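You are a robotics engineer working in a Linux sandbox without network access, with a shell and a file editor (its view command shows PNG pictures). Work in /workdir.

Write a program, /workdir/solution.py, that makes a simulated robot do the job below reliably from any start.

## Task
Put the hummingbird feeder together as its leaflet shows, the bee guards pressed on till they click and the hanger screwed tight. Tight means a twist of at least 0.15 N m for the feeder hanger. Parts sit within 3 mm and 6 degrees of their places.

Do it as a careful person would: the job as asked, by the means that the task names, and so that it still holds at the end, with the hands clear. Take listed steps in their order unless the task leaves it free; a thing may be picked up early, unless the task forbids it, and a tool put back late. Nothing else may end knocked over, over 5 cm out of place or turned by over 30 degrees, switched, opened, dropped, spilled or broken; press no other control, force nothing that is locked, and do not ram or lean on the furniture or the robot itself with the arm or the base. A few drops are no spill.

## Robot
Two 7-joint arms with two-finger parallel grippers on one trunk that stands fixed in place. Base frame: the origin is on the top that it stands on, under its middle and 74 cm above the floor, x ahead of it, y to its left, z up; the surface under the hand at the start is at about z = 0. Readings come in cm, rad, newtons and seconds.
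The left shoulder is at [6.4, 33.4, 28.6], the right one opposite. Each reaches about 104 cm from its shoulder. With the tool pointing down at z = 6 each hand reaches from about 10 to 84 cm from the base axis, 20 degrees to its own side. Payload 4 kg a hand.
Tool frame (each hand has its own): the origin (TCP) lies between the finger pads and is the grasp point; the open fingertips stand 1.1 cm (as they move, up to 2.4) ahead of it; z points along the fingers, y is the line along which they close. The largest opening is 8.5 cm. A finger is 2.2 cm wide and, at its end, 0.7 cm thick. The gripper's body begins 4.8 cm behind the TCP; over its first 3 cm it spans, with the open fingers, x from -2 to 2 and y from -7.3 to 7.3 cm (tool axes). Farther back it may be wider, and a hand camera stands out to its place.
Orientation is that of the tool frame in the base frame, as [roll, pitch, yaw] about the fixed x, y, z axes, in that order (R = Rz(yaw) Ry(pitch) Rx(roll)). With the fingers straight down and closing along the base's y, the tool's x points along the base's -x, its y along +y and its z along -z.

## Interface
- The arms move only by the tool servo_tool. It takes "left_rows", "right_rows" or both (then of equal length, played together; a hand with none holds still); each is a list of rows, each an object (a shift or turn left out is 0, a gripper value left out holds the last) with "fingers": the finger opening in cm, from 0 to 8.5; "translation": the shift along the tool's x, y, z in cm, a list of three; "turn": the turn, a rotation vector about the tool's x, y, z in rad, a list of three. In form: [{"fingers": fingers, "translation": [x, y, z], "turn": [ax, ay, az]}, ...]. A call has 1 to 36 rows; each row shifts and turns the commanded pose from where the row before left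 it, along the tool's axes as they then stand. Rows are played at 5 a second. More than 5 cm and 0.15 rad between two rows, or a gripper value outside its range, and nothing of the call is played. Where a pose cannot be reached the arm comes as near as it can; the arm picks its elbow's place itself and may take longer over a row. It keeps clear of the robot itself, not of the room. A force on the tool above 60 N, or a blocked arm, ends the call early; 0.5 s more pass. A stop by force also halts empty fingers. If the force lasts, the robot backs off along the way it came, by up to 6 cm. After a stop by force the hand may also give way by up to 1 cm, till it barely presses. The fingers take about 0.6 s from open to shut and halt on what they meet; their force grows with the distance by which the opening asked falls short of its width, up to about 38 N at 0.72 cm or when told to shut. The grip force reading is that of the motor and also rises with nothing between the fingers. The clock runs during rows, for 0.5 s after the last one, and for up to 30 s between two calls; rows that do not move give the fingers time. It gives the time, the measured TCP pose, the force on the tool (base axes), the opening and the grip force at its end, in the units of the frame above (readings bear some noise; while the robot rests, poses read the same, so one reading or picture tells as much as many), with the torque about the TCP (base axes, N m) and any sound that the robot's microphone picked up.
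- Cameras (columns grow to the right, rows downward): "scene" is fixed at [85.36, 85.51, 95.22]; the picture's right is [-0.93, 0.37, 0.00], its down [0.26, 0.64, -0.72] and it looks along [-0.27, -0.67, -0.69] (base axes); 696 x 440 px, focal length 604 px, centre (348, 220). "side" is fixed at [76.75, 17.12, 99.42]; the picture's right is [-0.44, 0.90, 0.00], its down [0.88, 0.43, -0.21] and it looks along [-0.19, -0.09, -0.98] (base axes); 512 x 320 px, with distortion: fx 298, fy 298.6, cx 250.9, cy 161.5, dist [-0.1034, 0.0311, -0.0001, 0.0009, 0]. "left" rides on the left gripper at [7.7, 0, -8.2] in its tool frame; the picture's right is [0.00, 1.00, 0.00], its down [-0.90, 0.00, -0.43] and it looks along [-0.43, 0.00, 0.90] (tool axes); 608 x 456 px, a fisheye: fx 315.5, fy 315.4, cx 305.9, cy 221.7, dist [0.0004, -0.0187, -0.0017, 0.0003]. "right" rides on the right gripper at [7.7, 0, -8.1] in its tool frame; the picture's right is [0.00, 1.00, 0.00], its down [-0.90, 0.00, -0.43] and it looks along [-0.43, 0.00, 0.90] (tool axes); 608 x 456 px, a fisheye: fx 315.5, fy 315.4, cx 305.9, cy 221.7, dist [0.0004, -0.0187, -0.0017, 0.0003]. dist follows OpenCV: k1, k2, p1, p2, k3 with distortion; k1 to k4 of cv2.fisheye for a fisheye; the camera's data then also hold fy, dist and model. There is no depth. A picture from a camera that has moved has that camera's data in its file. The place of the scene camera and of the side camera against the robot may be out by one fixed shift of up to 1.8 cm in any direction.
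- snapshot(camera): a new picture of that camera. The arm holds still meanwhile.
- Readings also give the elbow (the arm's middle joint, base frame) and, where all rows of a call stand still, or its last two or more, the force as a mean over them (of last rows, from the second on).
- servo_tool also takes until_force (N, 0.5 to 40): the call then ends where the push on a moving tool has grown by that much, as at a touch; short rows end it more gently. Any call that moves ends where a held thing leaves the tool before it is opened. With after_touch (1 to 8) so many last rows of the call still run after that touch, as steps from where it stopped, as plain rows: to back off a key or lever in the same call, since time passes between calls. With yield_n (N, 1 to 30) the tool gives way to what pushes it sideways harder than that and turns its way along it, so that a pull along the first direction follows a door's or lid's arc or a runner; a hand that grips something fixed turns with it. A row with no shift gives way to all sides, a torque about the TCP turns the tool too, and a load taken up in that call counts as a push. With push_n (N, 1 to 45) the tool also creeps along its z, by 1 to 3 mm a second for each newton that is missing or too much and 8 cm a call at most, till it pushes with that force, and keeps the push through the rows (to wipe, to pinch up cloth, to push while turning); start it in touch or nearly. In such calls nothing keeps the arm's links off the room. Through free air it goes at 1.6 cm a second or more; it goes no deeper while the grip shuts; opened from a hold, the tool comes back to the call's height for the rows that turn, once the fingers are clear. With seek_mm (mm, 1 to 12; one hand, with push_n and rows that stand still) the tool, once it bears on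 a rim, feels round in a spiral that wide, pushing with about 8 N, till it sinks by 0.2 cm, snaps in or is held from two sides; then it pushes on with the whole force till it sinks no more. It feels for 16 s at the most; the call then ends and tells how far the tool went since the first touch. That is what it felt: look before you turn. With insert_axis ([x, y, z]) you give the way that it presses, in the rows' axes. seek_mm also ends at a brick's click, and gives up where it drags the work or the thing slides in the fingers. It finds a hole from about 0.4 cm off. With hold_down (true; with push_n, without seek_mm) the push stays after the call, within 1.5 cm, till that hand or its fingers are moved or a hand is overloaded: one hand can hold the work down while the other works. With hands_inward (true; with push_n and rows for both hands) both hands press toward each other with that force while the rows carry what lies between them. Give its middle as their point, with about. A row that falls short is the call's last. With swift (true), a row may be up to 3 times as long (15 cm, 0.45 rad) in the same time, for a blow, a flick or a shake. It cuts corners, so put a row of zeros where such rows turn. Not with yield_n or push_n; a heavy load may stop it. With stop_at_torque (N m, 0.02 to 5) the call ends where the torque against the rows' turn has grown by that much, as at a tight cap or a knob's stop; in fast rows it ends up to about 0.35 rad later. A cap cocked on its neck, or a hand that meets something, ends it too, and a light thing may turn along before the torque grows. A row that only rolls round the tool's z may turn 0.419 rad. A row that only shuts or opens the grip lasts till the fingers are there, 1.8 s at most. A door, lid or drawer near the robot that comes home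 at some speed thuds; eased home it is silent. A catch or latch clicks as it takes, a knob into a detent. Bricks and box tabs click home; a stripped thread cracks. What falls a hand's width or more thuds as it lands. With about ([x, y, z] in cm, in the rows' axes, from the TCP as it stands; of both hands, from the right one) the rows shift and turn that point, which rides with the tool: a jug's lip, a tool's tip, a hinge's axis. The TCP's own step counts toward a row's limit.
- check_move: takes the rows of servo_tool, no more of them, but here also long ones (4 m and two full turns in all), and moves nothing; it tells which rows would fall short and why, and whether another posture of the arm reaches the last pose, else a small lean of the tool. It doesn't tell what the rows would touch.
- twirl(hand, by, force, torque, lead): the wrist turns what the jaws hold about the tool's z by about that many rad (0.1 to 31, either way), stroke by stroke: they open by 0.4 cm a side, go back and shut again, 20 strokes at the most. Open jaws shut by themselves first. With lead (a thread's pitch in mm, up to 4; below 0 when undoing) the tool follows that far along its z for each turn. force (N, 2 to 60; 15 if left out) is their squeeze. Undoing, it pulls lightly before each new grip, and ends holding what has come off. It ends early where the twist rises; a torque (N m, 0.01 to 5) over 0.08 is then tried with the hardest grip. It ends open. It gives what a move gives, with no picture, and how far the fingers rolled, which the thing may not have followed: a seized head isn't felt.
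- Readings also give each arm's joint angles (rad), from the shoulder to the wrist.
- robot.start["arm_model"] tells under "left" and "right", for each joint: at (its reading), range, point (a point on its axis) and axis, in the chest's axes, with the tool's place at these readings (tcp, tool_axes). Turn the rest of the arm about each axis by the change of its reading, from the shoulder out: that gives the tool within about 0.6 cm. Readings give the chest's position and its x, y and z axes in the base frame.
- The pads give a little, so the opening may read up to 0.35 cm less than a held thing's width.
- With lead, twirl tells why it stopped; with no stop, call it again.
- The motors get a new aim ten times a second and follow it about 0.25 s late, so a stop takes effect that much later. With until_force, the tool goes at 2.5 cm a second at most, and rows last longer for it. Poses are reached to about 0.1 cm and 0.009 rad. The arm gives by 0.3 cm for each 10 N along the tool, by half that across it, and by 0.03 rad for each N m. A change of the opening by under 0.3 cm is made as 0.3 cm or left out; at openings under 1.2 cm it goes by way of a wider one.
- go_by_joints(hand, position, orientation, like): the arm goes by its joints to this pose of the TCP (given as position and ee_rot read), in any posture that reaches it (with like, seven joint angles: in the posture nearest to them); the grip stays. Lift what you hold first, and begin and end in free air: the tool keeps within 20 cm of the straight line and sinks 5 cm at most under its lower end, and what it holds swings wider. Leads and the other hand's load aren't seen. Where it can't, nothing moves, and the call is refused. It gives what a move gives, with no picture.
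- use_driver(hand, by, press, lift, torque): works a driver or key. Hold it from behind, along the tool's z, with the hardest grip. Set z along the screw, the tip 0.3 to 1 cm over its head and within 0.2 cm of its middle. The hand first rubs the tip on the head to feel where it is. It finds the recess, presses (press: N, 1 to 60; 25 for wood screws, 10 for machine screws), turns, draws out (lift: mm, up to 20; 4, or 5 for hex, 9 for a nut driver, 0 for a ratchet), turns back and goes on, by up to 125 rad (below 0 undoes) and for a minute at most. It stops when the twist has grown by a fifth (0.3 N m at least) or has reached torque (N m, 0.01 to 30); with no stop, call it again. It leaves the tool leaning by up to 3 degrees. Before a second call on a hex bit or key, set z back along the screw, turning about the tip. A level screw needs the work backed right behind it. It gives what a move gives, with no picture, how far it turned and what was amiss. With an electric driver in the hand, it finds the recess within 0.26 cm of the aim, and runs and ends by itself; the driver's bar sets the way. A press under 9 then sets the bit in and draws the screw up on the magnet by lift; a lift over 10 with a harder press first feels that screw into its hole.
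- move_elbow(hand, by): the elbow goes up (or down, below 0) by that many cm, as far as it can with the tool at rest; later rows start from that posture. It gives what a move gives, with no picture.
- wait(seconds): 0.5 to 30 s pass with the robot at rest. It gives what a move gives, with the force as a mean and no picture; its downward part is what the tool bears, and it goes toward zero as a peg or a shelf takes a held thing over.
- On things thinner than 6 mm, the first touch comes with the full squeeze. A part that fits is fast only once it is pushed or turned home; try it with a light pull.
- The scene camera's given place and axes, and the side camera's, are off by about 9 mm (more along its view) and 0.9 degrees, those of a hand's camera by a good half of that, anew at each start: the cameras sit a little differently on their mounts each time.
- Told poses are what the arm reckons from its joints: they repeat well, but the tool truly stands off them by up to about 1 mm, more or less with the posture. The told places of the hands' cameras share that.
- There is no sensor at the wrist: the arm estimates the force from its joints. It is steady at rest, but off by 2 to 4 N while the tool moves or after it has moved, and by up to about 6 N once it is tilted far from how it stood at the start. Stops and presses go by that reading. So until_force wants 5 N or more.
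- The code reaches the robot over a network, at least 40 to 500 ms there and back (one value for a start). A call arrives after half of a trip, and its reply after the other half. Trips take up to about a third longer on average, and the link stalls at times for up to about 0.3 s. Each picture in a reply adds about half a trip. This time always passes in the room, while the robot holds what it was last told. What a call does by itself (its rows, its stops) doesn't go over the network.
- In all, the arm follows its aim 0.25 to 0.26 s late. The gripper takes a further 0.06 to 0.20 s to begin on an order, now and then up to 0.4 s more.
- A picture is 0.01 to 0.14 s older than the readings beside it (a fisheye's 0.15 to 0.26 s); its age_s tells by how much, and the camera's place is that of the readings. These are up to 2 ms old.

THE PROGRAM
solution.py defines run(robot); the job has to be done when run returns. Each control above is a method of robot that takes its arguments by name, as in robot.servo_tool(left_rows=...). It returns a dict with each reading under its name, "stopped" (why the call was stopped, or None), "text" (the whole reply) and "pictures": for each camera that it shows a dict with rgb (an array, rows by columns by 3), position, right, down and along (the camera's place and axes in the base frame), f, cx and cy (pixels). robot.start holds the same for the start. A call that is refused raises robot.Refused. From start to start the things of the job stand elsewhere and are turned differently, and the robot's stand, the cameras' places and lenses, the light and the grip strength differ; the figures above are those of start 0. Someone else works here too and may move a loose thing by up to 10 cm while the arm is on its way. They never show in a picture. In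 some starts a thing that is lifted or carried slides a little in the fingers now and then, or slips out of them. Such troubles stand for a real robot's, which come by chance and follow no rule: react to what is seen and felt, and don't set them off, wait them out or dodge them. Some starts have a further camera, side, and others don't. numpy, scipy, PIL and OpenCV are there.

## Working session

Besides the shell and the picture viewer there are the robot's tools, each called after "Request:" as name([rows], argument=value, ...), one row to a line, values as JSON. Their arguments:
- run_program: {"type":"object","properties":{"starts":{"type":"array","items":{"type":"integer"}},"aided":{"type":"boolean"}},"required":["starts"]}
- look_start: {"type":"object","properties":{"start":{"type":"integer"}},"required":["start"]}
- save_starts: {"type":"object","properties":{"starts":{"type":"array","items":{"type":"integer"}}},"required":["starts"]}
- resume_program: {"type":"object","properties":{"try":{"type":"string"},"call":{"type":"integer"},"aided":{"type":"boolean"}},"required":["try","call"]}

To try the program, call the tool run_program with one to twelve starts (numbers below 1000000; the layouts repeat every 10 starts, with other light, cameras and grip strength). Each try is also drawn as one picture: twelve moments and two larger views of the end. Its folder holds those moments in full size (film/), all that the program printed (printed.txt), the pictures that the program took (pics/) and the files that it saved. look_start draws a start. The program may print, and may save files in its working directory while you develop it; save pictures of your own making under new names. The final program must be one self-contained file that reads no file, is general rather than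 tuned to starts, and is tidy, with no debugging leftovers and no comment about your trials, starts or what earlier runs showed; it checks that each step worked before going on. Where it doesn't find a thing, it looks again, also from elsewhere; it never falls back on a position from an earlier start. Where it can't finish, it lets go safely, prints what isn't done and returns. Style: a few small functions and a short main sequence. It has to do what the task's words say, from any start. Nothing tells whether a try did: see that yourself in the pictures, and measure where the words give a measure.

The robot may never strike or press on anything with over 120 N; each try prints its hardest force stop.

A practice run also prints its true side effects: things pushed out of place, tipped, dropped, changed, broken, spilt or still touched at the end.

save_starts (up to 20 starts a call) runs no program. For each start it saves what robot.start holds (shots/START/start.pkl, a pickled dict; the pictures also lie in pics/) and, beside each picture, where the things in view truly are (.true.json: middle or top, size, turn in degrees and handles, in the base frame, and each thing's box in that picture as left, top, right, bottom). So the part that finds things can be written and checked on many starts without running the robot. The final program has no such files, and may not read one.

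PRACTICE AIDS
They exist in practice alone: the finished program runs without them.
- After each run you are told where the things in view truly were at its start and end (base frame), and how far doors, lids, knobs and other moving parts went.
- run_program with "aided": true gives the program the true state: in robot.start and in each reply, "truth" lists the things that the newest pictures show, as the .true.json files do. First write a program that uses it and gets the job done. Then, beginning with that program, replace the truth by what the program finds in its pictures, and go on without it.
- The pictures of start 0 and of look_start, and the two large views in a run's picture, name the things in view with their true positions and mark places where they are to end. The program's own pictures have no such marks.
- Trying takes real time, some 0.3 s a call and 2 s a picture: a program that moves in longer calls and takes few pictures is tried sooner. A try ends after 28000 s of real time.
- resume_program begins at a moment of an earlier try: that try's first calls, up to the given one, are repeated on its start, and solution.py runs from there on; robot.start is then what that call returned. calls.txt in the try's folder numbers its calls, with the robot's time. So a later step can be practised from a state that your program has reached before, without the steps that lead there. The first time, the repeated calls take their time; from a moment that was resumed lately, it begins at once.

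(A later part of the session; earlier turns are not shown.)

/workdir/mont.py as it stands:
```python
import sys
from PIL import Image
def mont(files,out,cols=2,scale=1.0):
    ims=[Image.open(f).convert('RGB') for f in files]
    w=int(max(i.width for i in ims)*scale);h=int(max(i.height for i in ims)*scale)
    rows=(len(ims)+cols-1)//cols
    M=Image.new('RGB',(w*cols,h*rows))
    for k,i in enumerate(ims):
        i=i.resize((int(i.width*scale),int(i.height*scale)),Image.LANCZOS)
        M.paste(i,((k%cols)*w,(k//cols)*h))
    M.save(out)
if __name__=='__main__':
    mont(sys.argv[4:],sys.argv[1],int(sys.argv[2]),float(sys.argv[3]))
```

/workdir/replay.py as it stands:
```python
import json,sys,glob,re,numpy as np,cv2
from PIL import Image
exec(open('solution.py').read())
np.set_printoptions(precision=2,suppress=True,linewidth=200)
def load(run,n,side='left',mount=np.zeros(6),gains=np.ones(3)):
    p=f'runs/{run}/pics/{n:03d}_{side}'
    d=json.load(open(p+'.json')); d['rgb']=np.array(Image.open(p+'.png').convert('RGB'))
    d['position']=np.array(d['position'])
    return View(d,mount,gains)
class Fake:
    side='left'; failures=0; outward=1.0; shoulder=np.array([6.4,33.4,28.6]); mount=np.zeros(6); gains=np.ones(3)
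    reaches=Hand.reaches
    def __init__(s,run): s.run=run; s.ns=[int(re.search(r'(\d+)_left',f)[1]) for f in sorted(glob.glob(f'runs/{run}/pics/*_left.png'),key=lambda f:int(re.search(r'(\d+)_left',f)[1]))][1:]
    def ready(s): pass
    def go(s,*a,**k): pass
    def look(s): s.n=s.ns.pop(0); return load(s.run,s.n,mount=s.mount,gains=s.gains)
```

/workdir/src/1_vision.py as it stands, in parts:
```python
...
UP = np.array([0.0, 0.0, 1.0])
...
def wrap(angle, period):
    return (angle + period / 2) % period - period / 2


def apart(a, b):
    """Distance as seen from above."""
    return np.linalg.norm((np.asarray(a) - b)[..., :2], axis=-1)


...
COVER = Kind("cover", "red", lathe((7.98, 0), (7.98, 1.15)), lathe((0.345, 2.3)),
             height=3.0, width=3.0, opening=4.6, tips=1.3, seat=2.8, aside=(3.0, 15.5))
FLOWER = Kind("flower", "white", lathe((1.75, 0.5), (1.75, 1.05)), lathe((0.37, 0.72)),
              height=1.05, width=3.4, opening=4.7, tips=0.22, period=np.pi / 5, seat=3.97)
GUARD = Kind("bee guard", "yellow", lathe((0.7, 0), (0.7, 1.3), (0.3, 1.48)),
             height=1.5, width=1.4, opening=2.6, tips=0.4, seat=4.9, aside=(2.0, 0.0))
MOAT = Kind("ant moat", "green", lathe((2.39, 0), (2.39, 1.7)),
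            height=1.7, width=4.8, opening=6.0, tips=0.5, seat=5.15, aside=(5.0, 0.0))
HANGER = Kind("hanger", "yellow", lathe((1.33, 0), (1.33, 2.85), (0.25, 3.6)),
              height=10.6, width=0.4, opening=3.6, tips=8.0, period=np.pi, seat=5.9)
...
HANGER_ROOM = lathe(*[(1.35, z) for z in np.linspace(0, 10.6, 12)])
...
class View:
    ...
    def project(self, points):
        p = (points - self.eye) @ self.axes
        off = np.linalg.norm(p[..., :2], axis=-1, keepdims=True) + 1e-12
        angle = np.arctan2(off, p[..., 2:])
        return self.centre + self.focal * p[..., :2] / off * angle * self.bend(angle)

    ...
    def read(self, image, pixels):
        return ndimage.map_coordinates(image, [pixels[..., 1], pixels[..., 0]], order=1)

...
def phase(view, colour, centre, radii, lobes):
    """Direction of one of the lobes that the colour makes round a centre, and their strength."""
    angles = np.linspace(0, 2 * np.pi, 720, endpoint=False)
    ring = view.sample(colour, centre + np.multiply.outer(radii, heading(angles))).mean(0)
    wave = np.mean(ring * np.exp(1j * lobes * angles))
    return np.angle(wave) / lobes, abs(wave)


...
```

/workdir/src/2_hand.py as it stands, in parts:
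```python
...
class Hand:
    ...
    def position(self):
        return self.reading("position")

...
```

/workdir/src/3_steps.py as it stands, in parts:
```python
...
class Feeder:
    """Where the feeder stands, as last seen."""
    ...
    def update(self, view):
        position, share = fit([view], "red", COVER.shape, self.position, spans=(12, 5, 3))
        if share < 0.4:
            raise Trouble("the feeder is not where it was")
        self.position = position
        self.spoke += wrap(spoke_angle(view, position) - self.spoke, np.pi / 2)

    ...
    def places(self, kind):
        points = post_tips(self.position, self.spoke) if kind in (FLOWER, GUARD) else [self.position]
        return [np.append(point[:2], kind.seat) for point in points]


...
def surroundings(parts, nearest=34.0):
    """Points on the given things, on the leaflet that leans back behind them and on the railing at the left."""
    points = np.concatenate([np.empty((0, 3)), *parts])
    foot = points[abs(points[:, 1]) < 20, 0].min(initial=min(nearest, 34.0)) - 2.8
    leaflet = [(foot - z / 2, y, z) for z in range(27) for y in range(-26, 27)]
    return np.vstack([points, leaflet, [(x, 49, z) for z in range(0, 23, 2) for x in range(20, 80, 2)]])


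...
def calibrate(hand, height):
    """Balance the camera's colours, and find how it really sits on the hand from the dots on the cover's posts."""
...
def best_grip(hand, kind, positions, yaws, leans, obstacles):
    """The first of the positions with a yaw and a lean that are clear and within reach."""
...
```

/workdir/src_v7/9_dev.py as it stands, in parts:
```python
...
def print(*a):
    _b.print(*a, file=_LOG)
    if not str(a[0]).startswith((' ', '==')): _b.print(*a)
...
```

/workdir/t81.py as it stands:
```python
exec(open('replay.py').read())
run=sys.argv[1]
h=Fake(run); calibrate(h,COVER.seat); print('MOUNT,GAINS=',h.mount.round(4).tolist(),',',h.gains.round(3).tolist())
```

Request:
run_program(starts=[110,111,112,113,114,115,116,117,118,119,120,121])

```text
start 110: the program ran to its end; ended at 1289 s after 971 calls; force stops 0; side effects: none; picture: runs/050_start110/film.png
truly, at the start (base frame, cm): nectar basin middle [48.4, -3.8, 3.4], turned 78.0 degrees; feeder cover middle [52.0, -30.0, 1.5], turned 67.0 degrees; feeder flower middle [61.4, 9.2, 0.5], turned 98.0 degrees; feeder flower middle [54.7, 10.4, 0.5], turned 92.0 degrees; feeder flower middle [47.1, 9.4, 0.5], turned 144.0 degrees; feeder flower middle [48.3, 19.5, 0.5], turned 160.0 degrees; ant moat middle [57.2, 28.9, 0.9], turned 92.0 degrees; bee guard middle [37.3, 3.4, 0.8], turned 86.0 degrees; bee guard middle [39.9, 22.0, 0.8], turned 94.0 degrees; bee guard middle [35.8, 13.3, 0.8], turned 87.0 degrees; bee guard middle [39.1, 14.6, 0.8], turned 77.0 degrees; feeder hanger middle [40.1, 28.3, 5.3], turned 86.0 degrees; feeder leaflet middle [21.2, 2.6, 13.3], turned 96.0 degrees
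truly, at the end (base frame, cm): nectar basin middle [47.6, -9.3, 3.4], turned 20.0 degrees; feeder cover middle [47.6, -9.2, 4.3], turned 8.0 degrees; feeder flower middle [44.5, -13.4, 4.5], turned 7.0 degrees; feeder flower middle [43.5, -6.1, 4.5], turned 8.0 degrees; feeder flower middle [51.8, -12.4, 4.5], turned 81.0 degrees; feeder flower middle [50.8, -5.1, 4.5], turned 80.0 degrees; ant moat middle [47.6, -9.2, 6.0], turned 33.0 degrees; bee guard middle [50.7, -5.0, 5.5], turned 28.0 degrees; bee guard middle [44.5, -13.4, 5.5], turned 104.0 degrees; bee guard middle [43.4, -6.1, 5.5], turned 28.0 degrees; bee guard middle [51.8, -12.3, 5.5], turned 17.0 degrees; feeder hanger middle [47.6, -9.3, 10.9], turned 18.0 degrees; pulp cup middle [32.0, -56.2, 3.5], turned 90.0 degrees; juice cup middle [34.5, -66.8, 3.5], turned 90.0 degrees; juicer auger middle [15.5, -55.8, 3.5], turned 90.0 degrees; feeder leaflet middle [21.2, 2.6, 13.3], turned 96.0 degrees
put_all: the left hand was stopped: stopped in row 7 (left hand): the held thing left the tool; the commanded pose is now the measured one
put_all: the hanger has shifted in the fingers
The feeder is put together.

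start 111: the program ran to its end; ended at 1084 s after 863 calls; force stops 0; side effects: none; picture: runs/050_start111/film.png
truly, at the start (base frame, cm): nectar basin middle [41.9, -7.2, 3.4], turned 82.0 degrees; feeder cover middle [45.3, -33.5, 1.5], turned 91.0 degrees; feeder flower middle [56.2, -1.2, 0.5], turned 89.0 degrees; feeder flower middle [59.0, 8.7, 0.5], turned 125.0 degrees; feeder flower middle [51.5, 8.4, 0.5], turned 107.0 degrees; feeder flower middle [45.4, 6.5, 0.5], turned 171.0 degrees; ant moat middle [46.2, 30.0, 0.9], turned 97.0 degrees; bee guard middle [34.3, 5.5, 0.8], turned 127.0 degrees; bee guard middle [48.4, 21.6, 0.8], turned 91.0 degrees; bee guard middle [39.2, 3.5, 0.8], turned 81.0 degrees; bee guard middle [35.9, 15.6, 0.8], turned 86.0 degrees; feeder hanger middle [36.9, 22.0, 5.3], turned 124.0 degrees; feeder leaflet middle [18.5, -3.2, 13.3], turned 94.0 degrees
truly, at the end (base frame, cm): nectar basin middle [42.7, -10.1, 3.4], turned 6.0 degrees; feeder cover middle [42.8, -10.0, 4.3], turned 15.0 degrees; feeder flower middle [40.1, -14.6, 4.5], turned 20.0 degrees; feeder flower middle [47.3, -12.6, 4.5], turned 86.0 degrees; feeder flower middle [38.3, -7.4, 4.5], turned 14.0 degrees; feeder flower middle [45.4, -5.5, 4.5], turned 85.0 degrees; ant moat middle [42.7, -10.1, 6.0], turned 15.0 degrees; bee guard middle [45.3, -5.5, 5.5], turned 52.0 degrees; bee guard middle [47.3, -12.6, 5.5], turned 16.0 degrees; bee guard middle [40.2, -14.6, 5.5], turned 5.0 degrees; bee guard middle [38.3, -7.5, 5.5], turned 10.0 degrees; feeder hanger middle [42.7, -10.1, 10.9], turned 24.0 degrees; pulp cup middle [32.0, -56.2, 3.5], turned 90.0 degrees; juice cup middle [34.5, -66.8, 3.5], turned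 90.0 degrees; juicer auger middle [15.5, -55.8, 3.5], turned 90.0 degrees
put_all: there is no room for the bee guard
The feeder is put together.

start 112: the program ran to its end; ended at 1090 s after 823 calls; force stops 0; side effects: none; picture: runs/050_start112/film.png
truly, at the start (base frame, cm): nectar basin middle [45.4, -2.8, 3.4], turned 98.0 degrees; feeder cover middle [43.0, -29.5, 1.5], turned 79.0 degrees; feeder flower middle [61.0, 1.0, 0.5], turned 63.0 degrees; feeder flower middle [58.5, 12.7, 0.5], turned 137.0 degrees; feeder flower middle [50.7, 10.9, 0.5], turned 113.0 degrees; feeder flower middle [47.3, 17.8, 0.5], turned 154.0 degrees; ant moat middle [59.1, 26.4, 0.9], turned 81.0 degrees; bee guard middle [44.9, 8.5, 0.8], turned 119.0 degrees; bee guard middle [41.0, 16.0, 0.8], turned 112.0 degrees; bee guard middle [37.7, 12.2, 0.8], turned 95.0 degrees; bee guard middle [35.2, 20.0, 0.8], turned 109.0 degrees; feeder hanger middle [42.8, 30.3, 5.3], turned 112.0 degrees; pulp cup middle [32.0, -56.2, 3.5], turned 90.0 degrees; juice cup middle [34.5, -66.8, 3.5], turned 90.0 degrees; feeder leaflet middle [22.7, 6.0, 13.3], turned 89.0 degrees
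truly, at the end (base frame, cm): nectar basin middle [45.4, -2.7, 3.4], turned 23.0 degrees; feeder cover middle [45.5, -2.7, 4.3], turned 4.0 degrees; feeder flower middle [48.8, 1.3, 4.5], turned 6.0 degrees; feeder flower middle [42.1, -6.7, 4.5], turned 80.0 degrees; feeder flower middle [41.5, 0.7, 4.5], turned 73.0 degrees; feeder flower middle [49.5, -6.1, 4.5], turned 80.0 degrees; ant moat middle [45.4, -2.7, 6.0], turned 5.0 degrees; bee guard middle [49.4, -6.1, 5.5], turned 43.0 degrees; bee guard middle [48.9, 1.3, 5.5], turned 36.0 degrees; bee guard middle [41.5, 0.7, 5.5], turned 20.0 degrees; bee guard middle [42.1, -6.6, 5.5], turned 34.0 degrees; feeder hanger middle [45.4, -2.7, 10.9], turned 22.0 degrees; pulp cup middle [32.0, -56.2, 3.5], turned 90.0 degrees; feeder leaflet middle [22.7, 6.0, 13.3], turned 89.0 degrees; juice cup middle [34.5, -66.8, 3.5], turned 90.0 degrees; juicer auger middle [15.5, -55.8, 3.5], turned 90.0 degrees
put_cover: the cover is not where it was
The feeder is put together.

start 113: the program ran to its end; ended at 1002 s after 808 calls; force stops 0; side effects: none; picture: runs/050_start113/film.png
truly, at the start (base frame, cm): nectar basin middle [46.9, -4.2, 3.4], turned 98.0 degrees; feeder cover middle [50.9, -29.5, 1.5], turned 99.0 degrees; feeder flower middle [59.1, 5.9, 0.5], turned 99.0 degrees; feeder flower middle [64.8, 12.3, 0.5], turned 110.0 degrees; feeder flower middle [48.2, 9.6, 0.5], turned 134.0 degrees; feeder flower middle [54.9, 13.0, 0.5], turned 121.0 degrees; ant moat middle [48.7, 25.1, 0.9], turned 123.0 degrees; bee guard middle [53.3, 7.3, 0.8], turned 70.0 degrees; bee guard middle [40.5, 14.9, 0.8], turned 109.0 degrees; bee guard middle [35.4, 14.2, 0.8], turned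 123.0 degrees; bee guard middle [35.5, 6.7, 0.8], turned 73.0 degrees; feeder hanger middle [34.6, 27.6, 5.3], turned 90.0 degrees; feeder leaflet middle [21.3, -2.1, 13.3], turned 91.0 degrees
truly, at the end (base frame, cm): nectar basin middle [47.1, -4.4, 3.4], turned 45.0 degrees; feeder cover middle [47.1, -4.4, 4.3], turned 46.0 degrees; feeder flower middle [41.9, -4.5, 4.5], turned 45.0 degrees; feeder flower middle [47.3, -9.6, 4.5], turned 45.0 degrees; feeder flower middle [52.4, -4.2, 4.5], turned 47.0 degrees; feeder flower middle [47.0, 0.8, 4.5], turned 47.0 degrees; ant moat middle [47.1, -4.4, 6.0], turned 70.0 degrees; bee guard middle [47.2, -9.6, 5.5], turned 20.0 degrees; bee guard middle [52.3, -4.2, 5.5], turned 57.0 degrees; bee guard middle [41.9, -4.5, 5.5], turned 70.0 degrees; bee guard middle [47.0, 0.8, 5.5], turned 19.0 degrees; feeder hanger middle [47.1, -4.4, 10.9], turned 22.0 degrees; pulp cup middle [32.0, -56.2, 3.5], turned 90.0 degrees; juice cup middle [34.5, -66.8, 3.5], turned 90.0 degrees; juicer auger middle [15.5, -55.8, 3.5], turned 90.0 degrees
put_cover: the cover is not where it was
The feeder is put together.

start 114: the program ran to its end; ended at 963 s after 785 calls; force stops 0; side effects: none; picture: runs/050_start114/film.png
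truly, at the start (base frame, cm): nectar basin middle [45.6, -4.7, 3.4], turned 98.0 degrees; feeder cover middle [47.5, -29.9, 1.5], turned 62.0 degrees; feeder flower middle [59.6, 7.7, 0.5], turned 115.0 degrees; feeder flower middle [59.1, 14.5, 0.5], turned 116.0 degrees; feeder flower middle [50.2, 8.6, 0.5], turned 130.0 degrees; feeder flower middle [48.6, 15.9, 0.5], turned 126.0 degrees; ant moat middle [55.4, 27.4, 0.9], turned 122.0 degrees; bee guard middle [42.8, 6.4, 0.8], turned 78.0 degrees; bee guard middle [39.7, 12.6, 0.8], turned 109.0 degrees; bee guard middle [31.8, 9.8, 0.8], turned 117.0 degrees; bee guard middle [36.0, 9.9, 0.8], turned 75.0 degrees; feeder hanger middle [32.6, 21.3, 5.3], turned 90.0 degrees; feeder leaflet middle [17.3, 4.8, 13.3], turned 86.0 degrees
truly, at the end (base frame, cm): nectar basin middle [45.7, -5.1, 3.4], turned 40.0 degrees; feeder cover middle [45.7, -5.1, 4.3], turned 5.0 degrees; feeder flower middle [42.4, -9.1, 4.5], turned 76.0 degrees; feeder flower middle [41.7, -1.8, 4.5], turned 77.0 degrees; feeder flower middle [49.0, -1.1, 4.5], turned 77.0 degrees; feeder flower middle [49.6, -8.4, 4.5], turned 80.0 degrees; ant moat middle [45.7, -5.1, 6.0], turned 66.0 degrees; bee guard middle [49.7, -8.4, 5.5], turned 20.0 degrees; bee guard middle [49.0, -1.1, 5.5], turned 51.0 degrees; bee guard middle [42.4, -9.1, 5.5], turned 59.0 degrees; bee guard middle [41.7, -1.8, 5.5], turned 17.0 degrees; feeder hanger middle [45.7, -5.1, 10.9], turned 20.0 degrees; pulp cup middle [32.0, -56.2, 3.5], turned 90.0 degrees; juice cup middle [34.5, -66.8, 3.5], turned 90.0 degrees; juicer auger middle [15.5, -55.8, 3.5], turned 90.0 degrees; feeder leaflet middle [17.3, 4.8, 13.3], turned 86.0 degrees
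The feeder is put together.

start 115: the program ran to its end; ended at 987 s after 785 calls; force stops 0; side effects: none; picture: runs/050_start115/film.png
truly, at the start (base frame, cm): nectar basin middle [47.9, -4.2, 3.4], turned 61.0 degrees; feeder cover middle [45.6, -31.2, 1.5], turned 119.0 degrees; feeder flower middle [56.2, 10.0, 0.5], turned 83.0 degrees; feeder flower middle [58.6, 21.6, 0.5], turned 112.0 degrees; feeder flower middle [46.1, 10.8, 0.5], turned 128.0 degrees; feeder flower middle [46.0, 17.9, 0.5], turned 127.0 degrees; ant moat middle [48.5, 26.0, 0.9], turned 113.0 degrees; bee guard middle [40.1, 9.8, 0.8], turned 105.0 degrees; bee guard middle [37.8, 21.5, 0.8], turned 109.0 degrees; bee guard middle [33.5, 5.6, 0.8], turned 68.0 degrees; bee guard middle [32.4, 11.5, 0.8], turned 106.0 degrees; feeder hanger middle [40.8, 30.6, 5.3], turned 74.0 degrees; feeder leaflet middle [17.7, -0.8, 13.3], turned 96.0 degrees
truly, at the end (base frame, cm): nectar basin middle [48.3, -3.1, 3.4], turned -22.0 degrees; feeder cover middle [48.3, -3.1, 4.3], turned 30.0 degrees; feeder flower middle [43.3, -1.8, 4.5], turned 31.0 degrees; feeder flower middle [47.0, -8.1, 4.5], turned 31.0 degrees; feeder flower middle [53.2, -4.5, 4.5], turned 28.0 degrees; feeder flower middle [49.6, 1.9, 4.5], turned 32.0 degrees; ant moat middle [48.4, -3.1, 6.0], turned 32.0 degrees; bee guard middle [46.9, -8.1, 5.5], turned 24.0 degrees; bee guard middle [53.3, -4.5, 5.5], turned 29.0 degrees; bee guard middle [43.3, -1.7, 5.5], turned -12.0 degrees; bee guard middle [49.7, 1.9, 5.5], turned 27.0 degrees; feeder hanger middle [48.3, -3.1, 10.9], turned -13.0 degrees; pulp cup middle [32.0, -56.2, 3.5], turned 90.0 degrees; juice cup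 middle [34.5, -66.8, 3.5], turned 90.0 degrees; juicer auger middle [15.5, -55.8, 3.5], turned 90.0 degrees
The feeder is put together.

start 116: the program ran to its end; ended at 929 s after 785 calls; force stops 0; side effects: none; picture: runs/050_start116/film.png
truly, at the start (base frame, cm): nectar basin middle [45.7, -3.2, 3.4], turned 90.0 degrees; feeder cover middle [50.3, -31.0, 1.5], turned 124.0 degrees; feeder flower middle [64.8, 1.3, 0.5], turned 115.0 degrees; feeder flower middle [63.5, 18.2, 0.5], turned 111.0 degrees; feeder flower middle [56.0, 11.6, 0.5], turned 131.0 degrees; feeder flower middle [54.5, 20.5, 0.5], turned 141.0 degrees; ant moat middle [47.9, 28.4, 0.9], turned 81.0 degrees; bee guard middle [34.3, 3.7, 0.8], turned 66.0 degrees; bee guard middle [43.2, 19.2, 0.8], turned 118.0 degrees; bee guard middle [35.9, 10.4, 0.8], turned 82.0 degrees; bee guard middle [47.2, 11.4, 0.8], turned 58.0 degrees; feeder hanger middle [40.8, 25.7, 5.3], turned 77.0 degrees; feeder leaflet middle [16.2, 3.8, 13.3], turned 88.0 degrees
truly, at the end (base frame, cm): nectar basin middle [45.9, -1.7, 3.4], turned 20.0 degrees; feeder cover middle [46.0, -1.6, 4.3], turned 64.0 degrees; feeder flower middle [44.3, 3.3, 4.5], turned 61.0 degrees; feeder flower middle [47.6, -6.5, 4.5], turned 65.0 degrees; feeder flower middle [50.8, 0.1, 4.5], turned 66.0 degrees; feeder flower middle [41.0, -3.3, 4.5], turned 64.0 degrees; ant moat middle [46.0, -1.7, 6.0], turned 13.0 degrees; bee guard middle [47.7, -6.5, 5.5], turned -31.0 degrees; bee guard middle [41.1, -3.3, 5.5], turned 51.0 degrees; bee guard middle [50.9, 0.1, 5.5], turned 14.0 degrees; bee guard middle [44.3, 3.3, 5.5], turned -13.0 degrees; feeder hanger middle [45.9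, -1.7, 10.9], turned 1.0 degrees; pulp cup middle [32.0, -56.2, 3.5], turned 90.0 degrees; juice cup middle [34.5, -66.8, 3.5], turned 90.0 degrees; juicer auger middle [15.5, -55.8, 3.5], turned 90.0 degrees
The feeder is put together.

start 117: the program ran to its end; ended at 1178 s after 780 calls; force stops 0; side effects: none; picture: runs/050_start117/film.png
truly, at the start (base frame, cm): nectar basin middle [45.5, -5.8, 3.4], turned 68.0 degrees; feeder cover middle [53.4, -28.8, 1.5], turned 87.0 degrees; feeder flower middle [65.9, 5.0, 0.5], turned 104.0 degrees; feeder flower middle [59.1, 17.9, 0.5], turned 122.0 degrees; feeder flower middle [57.4, 9.6, 0.5], turned 155.0 degrees; feeder flower middle [46.9, 14.5, 0.5], turned 127.0 degrees; ant moat middle [50.0, 31.0, 0.9], turned 80.0 degrees; bee guard middle [41.0, 9.5, 0.8], turned 94.0 degrees; bee guard middle [48.1, 6.6, 0.8], turned 88.0 degrees; bee guard middle [36.6, 9.9, 0.8], turned 88.0 degrees; bee guard middle [40.6, 17.3, 0.8], turned 93.0 degrees; feeder hanger middle [39.5, 21.9, 5.3], turned 78.0 degrees; feeder leaflet middle [20.1, 0.2, 13.3], turned 91.0 degrees
truly, at the end (base frame, cm): nectar basin middle [46.1, -6.0, 3.4], turned 24.0 degrees; feeder cover middle [46.1, -6.0, 4.3], turned 42.0 degrees; feeder flower middle [45.7, -11.2, 4.5], turned 40.0 degrees; feeder flower middle [40.9, -5.7, 4.5], turned 43.0 degrees; feeder flower middle [51.2, -6.3, 4.5], turned 115.0 degrees; feeder flower middle [46.4, -0.9, 4.5], turned 116.0 degrees; ant moat middle [46.1, -6.1, 6.0], turned 35.0 degrees; bee guard middle [40.9, -5.7, 5.5], turned 50.0 degrees; bee guard middle [51.3, -6.3, 5.5], turned 44.0 degrees; bee guard middle [45.8, -11.2, 5.5], turned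 44.0 degrees; bee guard middle [46.4, -0.8, 5.5], turned 50.0 degrees; feeder hanger middle [46.1, -6.0, 10.9], turned 22.0 degrees; pulp cup middle [32.0, -56.2, 3.5], turned 90.0 degrees; juice cup middle [34.5, -66.8, 3.5], turned 90.0 degrees; juicer auger middle [15.5, -55.8, 3.5], turned 90.0 degrees
The feeder is put together.

start 118: the program ran to its end; ended at 1177 s after 856 calls; force stops 0; side effects: none; picture: runs/050_start118/film.png
truly, at the start (base frame, cm): nectar basin middle [47.8, -5.4, 3.4], turned 122.0 degrees; feeder cover middle [44.8, -29.9, 1.5], turned 106.0 degrees; feeder flower middle [55.8, 10.5, 0.5], turned 89.0 degrees; feeder flower middle [54.4, 17.9, 0.5], turned 115.0 degrees; feeder flower middle [47.8, 10.9, 0.5], turned 123.0 degrees; feeder flower middle [46.9, 19.5, 0.5], turned 132.0 degrees; ant moat middle [63.3, 16.2, 0.9], turned 66.0 degrees; bee guard middle [42.3, 13.1, 0.8], turned 115.0 degrees; bee guard middle [33.3, 14.3, 0.8], turned 64.0 degrees; bee guard middle [34.0, -1.1, 0.8], turned 97.0 degrees; bee guard middle [31.3, 20.0, 0.8], turned 66.0 degrees; feeder hanger middle [41.4, 26.8, 5.3], turned 123.0 degrees; feeder leaflet middle [19.6, -6.2, 13.3], turned 93.0 degrees
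truly, at the end (base frame, cm): nectar basin middle [48.0, -4.7, 3.4], turned 48.0 degrees; feeder cover middle [47.9, -4.6, 4.3], turned 31.0 degrees; feeder flower middle [46.7, -9.6, 4.5], turned 37.0 degrees; feeder flower middle [49.2, 0.4, 4.5], turned 32.0 degrees; feeder flower middle [52.9, -5.8, 4.5], turned 45.0 degrees; feeder flower middle [42.9, -3.3, 4.5], turned 33.0 degrees; ant moat middle [48.0, -4.7, 6.0], turned -4.0 degrees; bee guard middle [53.0, -5.9, 5.5], turned 38.0 degrees; bee guard middle [49.2, 0.4, 5.5], turned -12.0 degrees; bee guard middle [42.9, -3.4, 5.5], turned 21.0 degrees; bee guard middle [46.7, -9.7, 5.5], turned -11.0 degrees; feeder hanger middle [48.0, -4.7, 10.9], turned 38.0 degrees; pulp cup middle [32.0, -56.2, 3.5], turned 90.0 degrees; juice cup middle [34.5, -66.8, 3.5], turned 90.0 degrees; juicer auger middle [15.5, -55.8, 3.5], turned 90.0 degrees; feeder leaflet middle [19.6, -6.2, 13.3], turned 93.0 degrees
put_all: the flower is not where it was
The feeder is put together.

start 119: the program ran to its end; ended at 1027 s after 859 calls; force stops 0; side effects: none; picture: runs/050_start119/film.png
truly, at the start (base frame, cm): nectar basin middle [49.8, -5.3, 3.4], turned 98.0 degrees; feeder cover middle [53.3, -27.8, 1.5], turned 104.0 degrees; feeder flower middle [56.3, 11.2, 0.5], turned 81.0 degrees; feeder flower middle [64.8, 6.0, 0.5], turned 99.0 degrees; feeder flower middle [49.3, 9.7, 0.5], turned 129.0 degrees; feeder flower middle [47.6, 17.5, 0.5], turned 150.0 degrees; ant moat middle [50.9, 29.4, 0.9], turned 114.0 degrees; bee guard middle [43.0, 7.3, 0.8], turned 112.0 degrees; bee guard middle [42.9, 19.5, 0.8], turned 89.0 degrees; bee guard middle [36.5, 8.5, 0.8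], turned 121.0 degrees; bee guard middle [37.6, 20.2, 0.8], turned 85.0 degrees; feeder hanger middle [29.0, 24.6, 5.3], turned 74.0 degrees; feeder leaflet middle [20.5, -3.6, 13.3], turned 82.0 degrees
truly, at the end (base frame, cm): nectar basin middle [50.0, -4.4, 3.4], turned 29.0 degrees; feeder cover middle [50.0, -4.4, 4.3], turned 35.0 degrees; feeder flower middle [55.0, -5.3, 4.5], turned 36.0 degrees; feeder flower middle [49.1, -9.4, 4.5], turned 33.0 degrees; feeder flower middle [44.9, -3.4, 4.5], turned 36.0 degrees; feeder flower middle [50.9, 0.7, 4.5], turned 110.0 degrees; ant moat middle [50.0, -4.4, 6.0], turned 46.0 degrees; bee guard middle [55.1, -5.3, 5.5], turned 43.0 degrees; bee guard middle [49.0, -9.5, 5.5], turned 20.0 degrees; bee guard middle [50.9, 0.7, 5.5], turned 52.0 degrees; bee guard middle [44.9, -3.4, 5.5], turned 13.0 degrees; feeder hanger middle [50.0, -4.4, 10.9], turned -13.0 degrees; pulp cup middle [32.0, -56.2, 3.5], turned 90.0 degrees; juice cup middle [34.5, -66.8, 3.5], turned 90.0 degrees; juicer auger middle [15.5, -55.8, 3.5], turned 90.0 degrees; feeder leaflet middle [20.5, -3.6, 13.3], turned 82.0 degrees
put_all: the bee guard is not where it was
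The feeder is put together.

start 120: the program ran to its end; ended at 1041 s after 838 calls; force stops 0; side effects: none; picture: runs/050_start120/film.png
truly, at the start (base frame, cm): nectar basin middle [48.4, -3.8, 3.4], turned 78.0 degrees; feeder cover middle [52.0, -30.1, 1.5], turned 67.0 degrees; feeder flower middle [61.5, 9.1, 0.5], turned 98.0 degrees; feeder flower middle [54.7, 10.4, 0.5], turned 92.0 degrees; feeder flower middle [47.1, 9.4, 0.5], turned 144.0 degrees; feeder flower middle [48.3, 19.5, 0.5], turned 160.0 degrees; ant moat middle [57.2, 28.9, 0.9], turned 92.0 degrees; bee guard middle [37.3, 3.4, 0.8], turned 86.0 degrees; bee guard middle [39.9, 22.0, 0.8], turned 94.0 degrees; bee guard middle [35.8, 13.3, 0.8], turned 87.0 degrees; bee guard middle [39.1, 14.6, 0.8], turned 77.0 degrees; feeder hanger middle [40.1, 28.3, 5.3], turned 86.0 degrees; feeder leaflet middle [21.2, 2.5, 13.3], turned 96.0 degrees
truly, at the end (base frame, cm): nectar basin middle [48.7, -4.1, 3.4], turned 21.0 degrees; feeder cover middle [48.6, -4.1, 4.3], turned 10.0 degrees; feeder flower middle [45.6, -8.3, 4.5], turned 7.0 degrees; feeder flower middle [51.6, 0.1, 4.5], turned 9.0 degrees; feeder flower middle [44.5, -1.1, 4.5], turned 81.0 degrees; feeder flower middle [52.8, -7.1, 4.5], turned 82.0 degrees; ant moat middle [48.6, -4.2, 6.0], turned 35.0 degrees; bee guard middle [44.4, -1.1, 5.5], turned 28.0 degrees; bee guard middle [51.7, 0.2, 5.5], turned 36.0 degrees; bee guard middle [45.6, -8.3, 5.5], turned 30.0 degrees; bee guard middle [52.9, -7.1, 5.5], turned 20.0 degrees; feeder hanger middle [48.7, -4.1, 10.9], turned 22.0 degrees; pulp cup middle [32.0, -56.2, 3.5], turned 90.0 degrees; juice cup middle [34.5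, -66.8, 3.5], turned 90.0 degrees; juicer auger middle [15.5, -55.8, 3.5], turned 90.0 degrees; feeder leaflet middle [21.2, 2.5, 13.3], turned 96.0 degrees
put_all: the flower has shifted in the fingers
The feeder is put together.

start 121: the program ran to its end; ended at 1273 s after 834 calls; force stops 0; side effects: none; picture: runs/050_start121/film.png
truly, at the start (base frame, cm): nectar basin middle [41.9, -7.2, 3.4], turned 82.0 degrees; feeder cover middle [45.3, -33.4, 1.5], turned 91.0 degrees; feeder flower middle [56.2, -1.2, 0.5], turned 89.0 degrees; feeder flower middle [59.0, 8.7, 0.5], turned 125.0 degrees; feeder flower middle [51.5, 8.4, 0.5], turned 107.0 degrees; feeder flower middle [45.4, 6.5, 0.5], turned 171.0 degrees; ant moat middle [46.2, 30.1, 0.9], turned 97.0 degrees; bee guard middle [34.3, 5.5, 0.8], turned 127.0 degrees; bee guard middle [48.4, 21.7, 0.8], turned 91.0 degrees; bee guard middle [39.2, 3.6, 0.8], turned 81.0 degrees; bee guard middle [35.9, 15.6, 0.8], turned 86.0 degrees; feeder hanger middle [36.9, 22.0, 5.3], turned 124.0 degrees; feeder leaflet middle [18.5, -3.2, 13.3], turned 94.0 degrees
truly, at the end (base frame, cm): nectar basin middle [42.7, -6.6, 3.4], turned -13.0 degrees; feeder cover middle [42.8, -6.6, 4.3], turned -3.0 degrees; feeder flower middle [38.8, -10.1, 4.5], turned 0.0 degrees; feeder flower middle [39.3, -2.8, 4.5], turned -2.0 degrees; feeder flower middle [46.7, -3.2, 4.5], turned -5.0 degrees; feeder flower middle [46.2, -10.5, 4.5], turned 68.0 degrees; ant moat middle [42.7, -6.7, 6.0], turned 3.0 degrees; bee guard middle [39.3, -2.8, 5.5], turned 31.0 degrees; bee guard middle [46.2, -10.5, 5.5], turned 23.0 degrees; bee guard middle [38.9, -10.1, 5.5], turned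 -17.0 degrees; bee guard middle [46.6, -3.2, 5.5], turned -10.0 degrees; feeder hanger middle [42.7, -6.6, 10.9], turned 20.0 degrees; pulp cup middle [32.0, -56.2, 3.5], turned 90.0 degrees; juice cup middle [34.5, -66.8, 3.5], turned 90.0 degrees; juicer auger middle [15.5, -55.8, 3.5], turned 90.0 degrees
The feeder is put together.
```

```bash
cd /workdir; cp -r src src_v8
```

```text
(no output)
```

```bash
cd /workdir; cat > t83.py <<'EOF'
exec(open('replay.py').read())
run=sys.argv[1]
h=Fake(run); calibrate(h,COVER.seat)
f=Feeder(); f.position=np.array([float(sys.argv[2]),float(sys.argv[3]),2.8]); 
first=True
for n in h.ns:
    v=load(run,n,mount=h.mount,gains=h.gains)
    z=v.picture['position'][2]
    tcp=v.picture['position']
    if not (abs(z-29.2)<0.5 and apart(tcp-[7.7,0,0],f.position)<2.5 or abs(z-24.5)<0.5 and abs(apart(tcp,f.position)-7.7)<0.8): continue
    try: f.update(v)
    except Trouble: continue
    out=[]
    for p in f.places(FLOWER):
        a,s=phase(v,'white',p+FLOWER.height*UP,[1.55,1.7,1.9],5)
        out.append('%4d'%np.degrees(wrap(a-f.spoke,2*np.pi/5)) if s>6 else '   .')
    print(n,'%.1f'%z,f.position[:2],'%.0f'%np.degrees(f.spoke),*out)
EOF
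python3 t83.py 050_start118 47.8 -5.4
```

```text
123 29.1 [47.91 -5.14] 18    .    .    .    .
169 29.2 [47.89 -5.15] 18    0    .    .    .
196 29.2 [47.9  -5.12] 18    0    .    .    .
253 29.1 [47.91 -5.18] 18    0   -1    .    .
308 29.2 [47.91 -5.15] 18    0   -1    2    .
364 29.2 [47.94 -5.18] 18    0   -1    1    2
367 29.2 [47.94 -5.17] 18    0   -1    2    1
411 29.3 [47.88 -5.25] 18    0   -1    2    1
454 29.2 [47.87 -5.22] 18    0   -1    2    1
496 29.1 [47.84 -5.21] 18    0    0    1    1
539 29.2 [47.8  -5.19] 18    0   -2    1    1
542 29.2 [47.81 -5.19] 18    0   -3    2    0
553 29.2 [47.82 -5.2 ] 18    0   -1    2    1
564 29.2 [47.79 -5.21] 18    0   -1    1    1
575 29.1 [47.82 -5.23] 18    0   -1    1    1
586 29.1 [47.79 -5.16] 18    0   -2    1    1
630 29.1 [47.71 -5.28] 18    1   -2    3    1
633 29.2 [47.81 -5.19] 18    0   -1    0    0
669 24.6 [47.83 -5.16] 18    0    0    1    1
674 29.1 [47.83 -5.15] 18    0   -3    1    1
677 29.1 [47.85 -5.16] 18    0   -2    1    1
685 24.6 [47.88 -5.13] 18    2   -1    2    1
691 29.1 [47.84 -5.19] 18    0   -1    2    1
699 24.5 [47.78 -5.33] 18    0   -1    .    0
704 24.5 [47.77 -5.24] 18    0    0    2    1
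709 24.5 [47.76 -5.15] 17    0  -15    2    1
714 24.6 [47.83 -5.14] 17    0   -2    2    1
719 24.5 [47.91 -5.09] 17    .   -2    1    1
725 29.1 [47.87 -5.09] 17    0    0    1    2
733 24.6 [47.8  -5.15] 17    0   -1  -10    1
738 24.6 [47.79 -5.11] 17    0   -1    2    1
743 24.6 [47.8  -5.08] 17    0    .    2    1
748 24.6 [47.85 -4.88] 17   -1   -2    2    1
753 24.6 [47.93 -4.96] 16    .   -2    2    1
758 29.1 [47.88 -4.98] 16    0    0    2    1
767 24.6 [47.86 -5.04] 16    0   -2   10    1
772 24.6 [47.85 -5.  ] 16    0   -1    2    2
777 24.6 [47.84 -4.97] 16    0  -16    2    2
782 24.6 [47.84 -4.91] 16    0   -2    1    1
787 24.5 [47.92 -4.83] 15    .   -2    2    1
792 29.1 [47.85 -4.86] 15    0    0    2    1
800 24.6 [47.85 -4.92] 15    0   -2    9    0
806 24.6 [47.84 -4.85] 15    0   -1    2    2
811 24.5 [47.81 -4.82] 15    0  -17    2    1
816 24.5 [47.77 -4.75] 15    0   -2    1    1
821 24.5 [47.87 -4.73] 15    .   -2    2    1
826 29.2 [47.83 -4.75] 15    0    2    2    2
834 24.5 [47.78 -4.82] 15    0   -1    3    1
839 24.5 [47.69 -4.87] 14    0   -1    1    1
844 24.5 [47.64 -4.71] 14    0  -14    2    1
850 24.5 [47.74 -4.58] 13    0   -3    1    1
855 24.5 [47.9  -4.53] 12    6   -1    1    1
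860 29.2 [47.81 -4.54] 12    0    2    3    1
868 24.5 [47.86 -4.6 ] 12    0   -1   12    0
873 24.5 [47.86 -4.56] 12    0   -2    2    2
878 24.5 [47.8  -4.46] 12    0  -15    2    1
883 24.5 [47.84 -4.41] -16   13    3    1    8
888 24.5 [47.95 -4.44] -16   13    .    1    7
894 29.2 [47.88 -4.46] -16   14    0   -6    5
902 24.6 [47.93 -4.45] -31   13    0    1    7
907 24.5 [47.91 -4.48] -45   13    0    1    7
912 24.5 [47.92 -4.52] -59   13    0    1    7
```

```bash
cd /workdir; python3 - <<'EOF'
import json
t=json.load(open('shots/10/pics/000_scene.true.json')); t=t if isinstance(t,list) else t.get('things',t)
for i in t:
    if 'flower' in i['name'] or 'cover' in i['name']: print(i); 
EOF
ls v | head -50; python3 mont.py v/leaf.png 2 1.5 runs/050_start118/pics/010_right.png runs/050_start118/pics/370_left.png 2>&1 | tail -1; ls runs/050_start118/pics | grep -E "^(3[67]|09|10)._left.png" | tr '\n' ' '
```

```text
{'name': 'feeder cover', 'centre': [52.0, -30.0, 1.5], 'size': [20.6, 20.6, 3.0], 'yaw': 67.0, 'tilt': 0, 'foot_top_z': [0.0, 3.0], 'box': [198, 127, 298, 184]}
{'name': 'feeder flower', 'centre': [61.4, 9.2, 0.5], 'size': [3.6, 3.4, 1.0], 'yaw': 98.0, 'tilt': 0, 'foot_top_z': [0.0, 1.1], 'box': [281, 286, 305, 308]}
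{'name': 'feeder flower', 'centre': [54.7, 10.4, 0.5], 'size': [3.6, 3.4, 1.0], 'yaw': 92.0, 'tilt': 0, 'foot_top_z': [0.0, 1.1], 'box': [324, 275, 348, 296]}
{'name': 'feeder flower', 'centre': [47.1, 9.4, 0.5], 'size': [3.6, 3.4, 1.0], 'yaw': 144.0, 'tilt': 0, 'foot_top_z': [0.0, 1.1], 'box': [361, 254, 384, 274]}
{'name': 'feeder flower', 'centre': [48.3, 19.5, 0.5], 'size': [3.6, 3.4, 1.0], 'yaw': 160.0, 'tilt': 0, 'foot_top_z': [0.0, 1.1], 'box': [391, 297, 416, 320]}
1_vision_old.py
a.png
b.png
c.png
l0.png
l1.png
l2.png
l3.png
l4.png
l5.png
l6.png
m.png
m73.png
m82.png
mask225.png
mask275.png
mask329.png
tmp
FileNotFoundError: [Errno 2] No such file or directory: 'runs/050_start118/pics/370_left.png'
094_left.png 097_left.png 101_left.png 104_left.png 108_left.png 364_left.png 367_left.png 373_left.png 376_left.png 379_left.png 
```

```bash
cd /workdir; python3 - <<'EOF'
exec(open('replay.py').read())
import cv2
v=load('050_start118',101)
# rectify the leaflet: plane leaning back from its foot
ys=np.linspace(14,-26,1200); ss=np.linspace(30,0,900)
Y,S=np.meshgrid(ys[::-1],ss)
P=np.stack([26.5-S*0.45,Y,S*0.89],-1)
px=v.project(P).astype(np.float32)
im=cv2.remap(v.picture['rgb'],px[...,0],px[...,1],cv2.INTER_CUBIC)
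Image.fromarray(im).resize((1000,750)).save('v/leaf.png')
EOF
```

```text
(no output)
```

View /workdir/v/leaf.png

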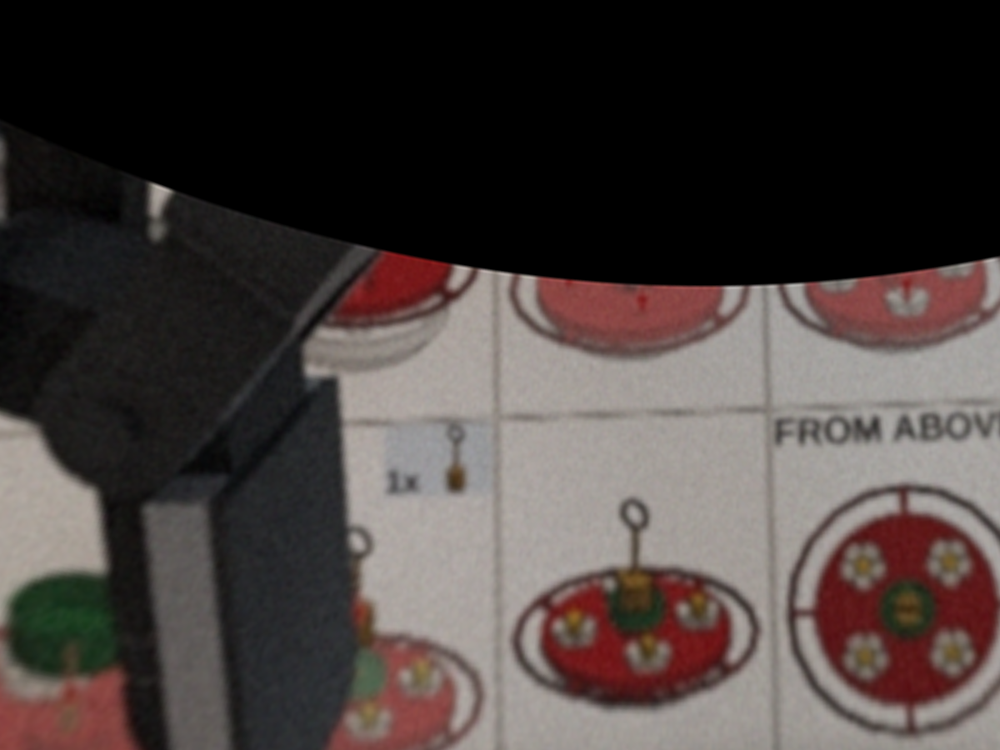

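```bash
cd /workdir; cat > t84.py <<'EOF'
exec(open('replay.py').read())
h=Fake('050_start118')
for pos in ([42,-10,2.8],[42,-3,2.8],[50,-5,2.8]):
  print(pos)
  for sp in range(-45,45,10):
    f=Feeder(); f.position=np.array(pos,float); f.spoke=np.radians(sp)
    row=[]
    for i,place in enumerate(f.places(FLOWER)):
        parts=[f.places(HANGER)[0]+HANGER_ROOM,f.places(MOAT)[0]+MOAT.shape]+[p+k.shape for k in (FLOWER,GUARD) for j,p in enumerate(f.places(k)) if j!=i]
        ob=surroundings(parts,f.position[0]-10.3)
        yaws=wrap(f.spoke+np.pi/2,FLOWER.period)+FLOWER.period*np.arange(-8,9)
        try:
            _,y,l=best_grip(h,FLOWER,[place],yaws,[0,.25,-.25,.4,-.4,.55,-.55,.7,-.7],ob)
            row.append('%4d: y%5.1f l%5.2f'%(np.degrees(wrap(f.spoke+np.pi/4+i*np.pi/2,2*np.pi)),y,l))
        except Trouble: row.append('%4d: ------------ '%np.degrees(wrap(f.spoke+np.pi/4+i*np.pi/2,2*np.pi)))
    print(' | '.join(row))
EOF
python3 t84.py; python3 - <<'EOF'
import pickle
s=pickle.load(open('/workdir/shots/10/start.pkl','rb'))
for j in s['arm_model']['left']['joints']: print(j['range'],j['at'])
EOF
```

```text
[42, -10, 2.8]
   0: y  0.2 l 0.25 |   90: y  1.4 l 0.25 | -180: y  0.8 l-0.70 |  -90: y  0.8 l-0.70
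   9: y -0.3 l 0.25 |   99: y  1.6 l 0.25 | -170: y  1.0 l-0.70 |  -80: ------------ 
  20: y -0.1 l 0.25 |  109: y -1.4 l-0.70 | -160: ------------  |  -70: ------------ 
  30: y  0.1 l 0.25 |  120: y -1.2 l-0.70 | -149: ------------  |  -59: ------------ 
  40: y  0.2 l 0.25 |  130: y -1.0 l-0.70 | -140: y  0.9 l-0.70 |  -49: ------------ 
  49: y  0.4 l 0.25 |  140: y -0.9 l-0.70 | -130: y -1.5 l 0.25 |  -39: ------------ 
  59: y  0.6 l 0.25 |  149: y -1.3 l-0.70 | -120: y -1.3 l 0.25 |  -29: ------------ 
  70: y  0.8 l 0.25 |  160: y -1.1 l-0.70 | -109: y  0.8 l-0.70 |  -19: y  0.1 l 0.25
  80: y  0.9 l 0.25 |  170: y -1.0 l-0.70 |  -99: y -1.6 l 0.25 |   -9: y  0.3 l 0.25
[42, -3, 2.8]
   0: y  0.2 l 0.25 |   90: y  1.4 l 0.25 | -180: y  0.8 l-0.70 |  -90: y -1.1 l 0.25
   9: y -0.3 l 0.25 |   99: y  1.6 l 0.25 | -170: y  1.0 l-0.70 |  -80: y -0.9 l 0.25
  20: y -0.1 l 0.25 |  109: y -1.4 l-0.70 | -160: y  1.1 l-0.70 |  -70: y -0.8 l 0.25
  30: y  0.1 l 0.25 |  120: y -1.2 l-0.70 | -149: y  1.3 l-0.70 |  -59: y -0.6 l 0.25
  40: y  0.2 l 0.25 |  130: y -1.0 l-0.70 | -140: y  0.9 l-0.70 |  -49: y -0.4 l 0.25
  49: y  0.4 l 0.25 |  140: y -1.5 l-0.70 | -130: y  1.0 l-0.70 |  -39: y -0.2 l 0.25
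  59: y  0.6 l 0.25 |  149: y -1.3 l-0.70 | -120: y  1.2 l-0.70 |  -29: y -0.1 l 0.25
  70: y  0.8 l 0.25 |  160: y -1.1 l-0.70 | -109: y  0.8 l-0.70 |  -19: y  0.1 l 0.25
  80: y  0.9 l 0.25 |  170: y -1.0 l-0.70 |  -99: y -1.6 l 0.25 |   -9: y  0.3 l 0.25
[50, -5, 2.8]
   0: y  0.8 l 0.25 |   90: y  1.4 l 0.25 | -180: y  0.2 l-0.70 |  -90: y  0.8 l-0.70
   9: y  0.3 l 0.25 |   99: y  1.6 l 0.25 | -170: y  0.3 l-0.70 |  -80: ------------ 
  20: y  0.5 l 0.25 |  109: y -1.4 l-0.70 | -160: y  0.5 l-0.70 |  -70: ------------ 
  30: y  0.1 l 0.25 |  120: y -1.2 l-0.70 | -149: y  0.7 l-0.70 |  -59: ------------ 
  40: y  0.2 l 0.25 |  130: y -1.0 l-0.70 | -140: y  0.9 l-0.70 |  -49: ------------ 
  49: y  0.4 l 0.25 |  140: y -0.9 l-0.70 | -130: y  1.0 l-0.70 |  -39: ------------ 
  59: y  0.6 l 0.25 |  149: y -0.7 l-0.70 | -120: y  0.6 l-0.70 |  -29: ------------ 
  70: y  0.8 l 0.25 |  160: y -0.5 l-0.70 | -109: y  0.8 l-0.70 |  -19: ------------ 
  80: y  0.9 l 0.25 |  170: y -0.3 l-0.70 |  -99: y  0.9 l-0.70 |   -9: ------------ Traceback (most recent call last):
  File "<stdin>", line 3, in <module>
KeyError: 'joints'
```

```bash
cd /workdir; python3 - <<'EOF'
import json,numpy as np
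for n in (860,868,873,878,883,888,894,902,907,912):
    d=json.load(open(f'runs/050_start118/pics/{n}_left.json'))
    r=np.array(d['right']); p=np.array(d['position'])
    yaw=np.arctan2(r[0],-r[1])
    print(n,'yaw %.1f'%np.degrees(yaw),p.round(2),(p-7.7*np.array([np.cos(yaw),np.sin(yaw),0])).round(2))
EOF
tail -58 runs/050_start118/calls.txt | tr '\n' ';'; python3 t81.py 050_start118;  python3 mont.py v/a.png 3 0.7 runs/050_start118/pics/{878,883,888}_left.png
```

```text
860 yaw -0.0 [55.53 -4.62 29.17] [47.83 -4.62 29.17]
868 yaw 50.7 [52.83  1.42 24.49] [47.95 -4.54 24.49]
873 yaw 13.3 [55.45 -2.78 24.48] [47.96 -4.55 24.48]
878 yaw -23.8 [55.   -7.65 24.5 ] [47.95 -4.55 24.5 ]
883 yaw -61.3 [ 51.62 -11.29  24.51] [47.92 -4.54 24.51]
888 yaw -75.7 [ 49.92 -11.98  24.52] [48.02 -4.52 24.52]
894 yaw 0.1 [55.62 -4.49 29.21] [47.92 -4.51 29.21]
902 yaw 66.5 [51.03  2.63 24.55] [47.96 -4.43 24.55]
907 yaw 52.0 [52.7   1.62 24.51] [47.96 -4.45 24.51]
912 yaw 37.8 [54.07  0.21 24.51] [47.99 -4.51 24.51]
799 1098.4 s servo_tool;800 1101.6 s servo_tool;801 1102.9 s wait;802 1103.2 s snapshot;803 1106.5 s servo_tool;804 1108.8 s servo_tool;805 1110.2 s servo_tool;806 1111.3 s servo_tool;807 1113.0 s servo_tool;808 1114.1 s servo_tool;809 1115.3 s wait;810 1115.6 s snapshot;811 1116.8 s servo_tool;812 1118.5 s servo_tool;813 1119.6 s servo_tool;814 1120.8 s wait;815 1121.0 s snapshot;816 1122.3 s servo_tool;817 1124.0 s servo_tool;818 1125.9 s servo_tool;819 1127.1 s wait;820 1127.3 s snapshot;821 1128.6 s servo_tool;822 1130.3 s servo_tool;823 1131.6 s servo_tool;824 1132.8 s wait;825 1133.0 s snapshot;826 1134.3 s servo_tool;827 1136.2 s servo_tool;828 1137.5 s servo_tool;829 1138.8 s wait;830 1139.0 s snapshot;831 1140.6 s servo_tool;832 1142.5 s servo_tool;833 1145.2 s servo_tool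;834 1146.4 s wait;835 1146.6 s snapshot;836 1150.1 s servo_tool;837 1152.6 s servo_tool;838 1154.0 s servo_tool;839 1155.1 s servo_tool;840 1156.8 s servo_tool;841 1158.0 s servo_tool;842 1159.2 s wait;843 1159.4 s snapshot;844 1160.6 s servo_tool;845 1162.5 s servo_tool;846 1163.7 s servo_tool;847 1164.9 s wait;848 1165.1 s snapshot;849 1166.4 s servo_tool;850 1168.4 s servo_tool;851 1169.5 s servo_tool;852 1170.7 s wait;853 1171.0 s snapshot;854 1172.5 s servo_tool;855 1173.6 s servo_tool;856 1176.5 s servo_tool;MOUNT,GAINS= [0.4094, -0.1948, 1.2181, -0.0014, -0.0022, -0.0041] , [0.973, 1.0, 1.001]
```

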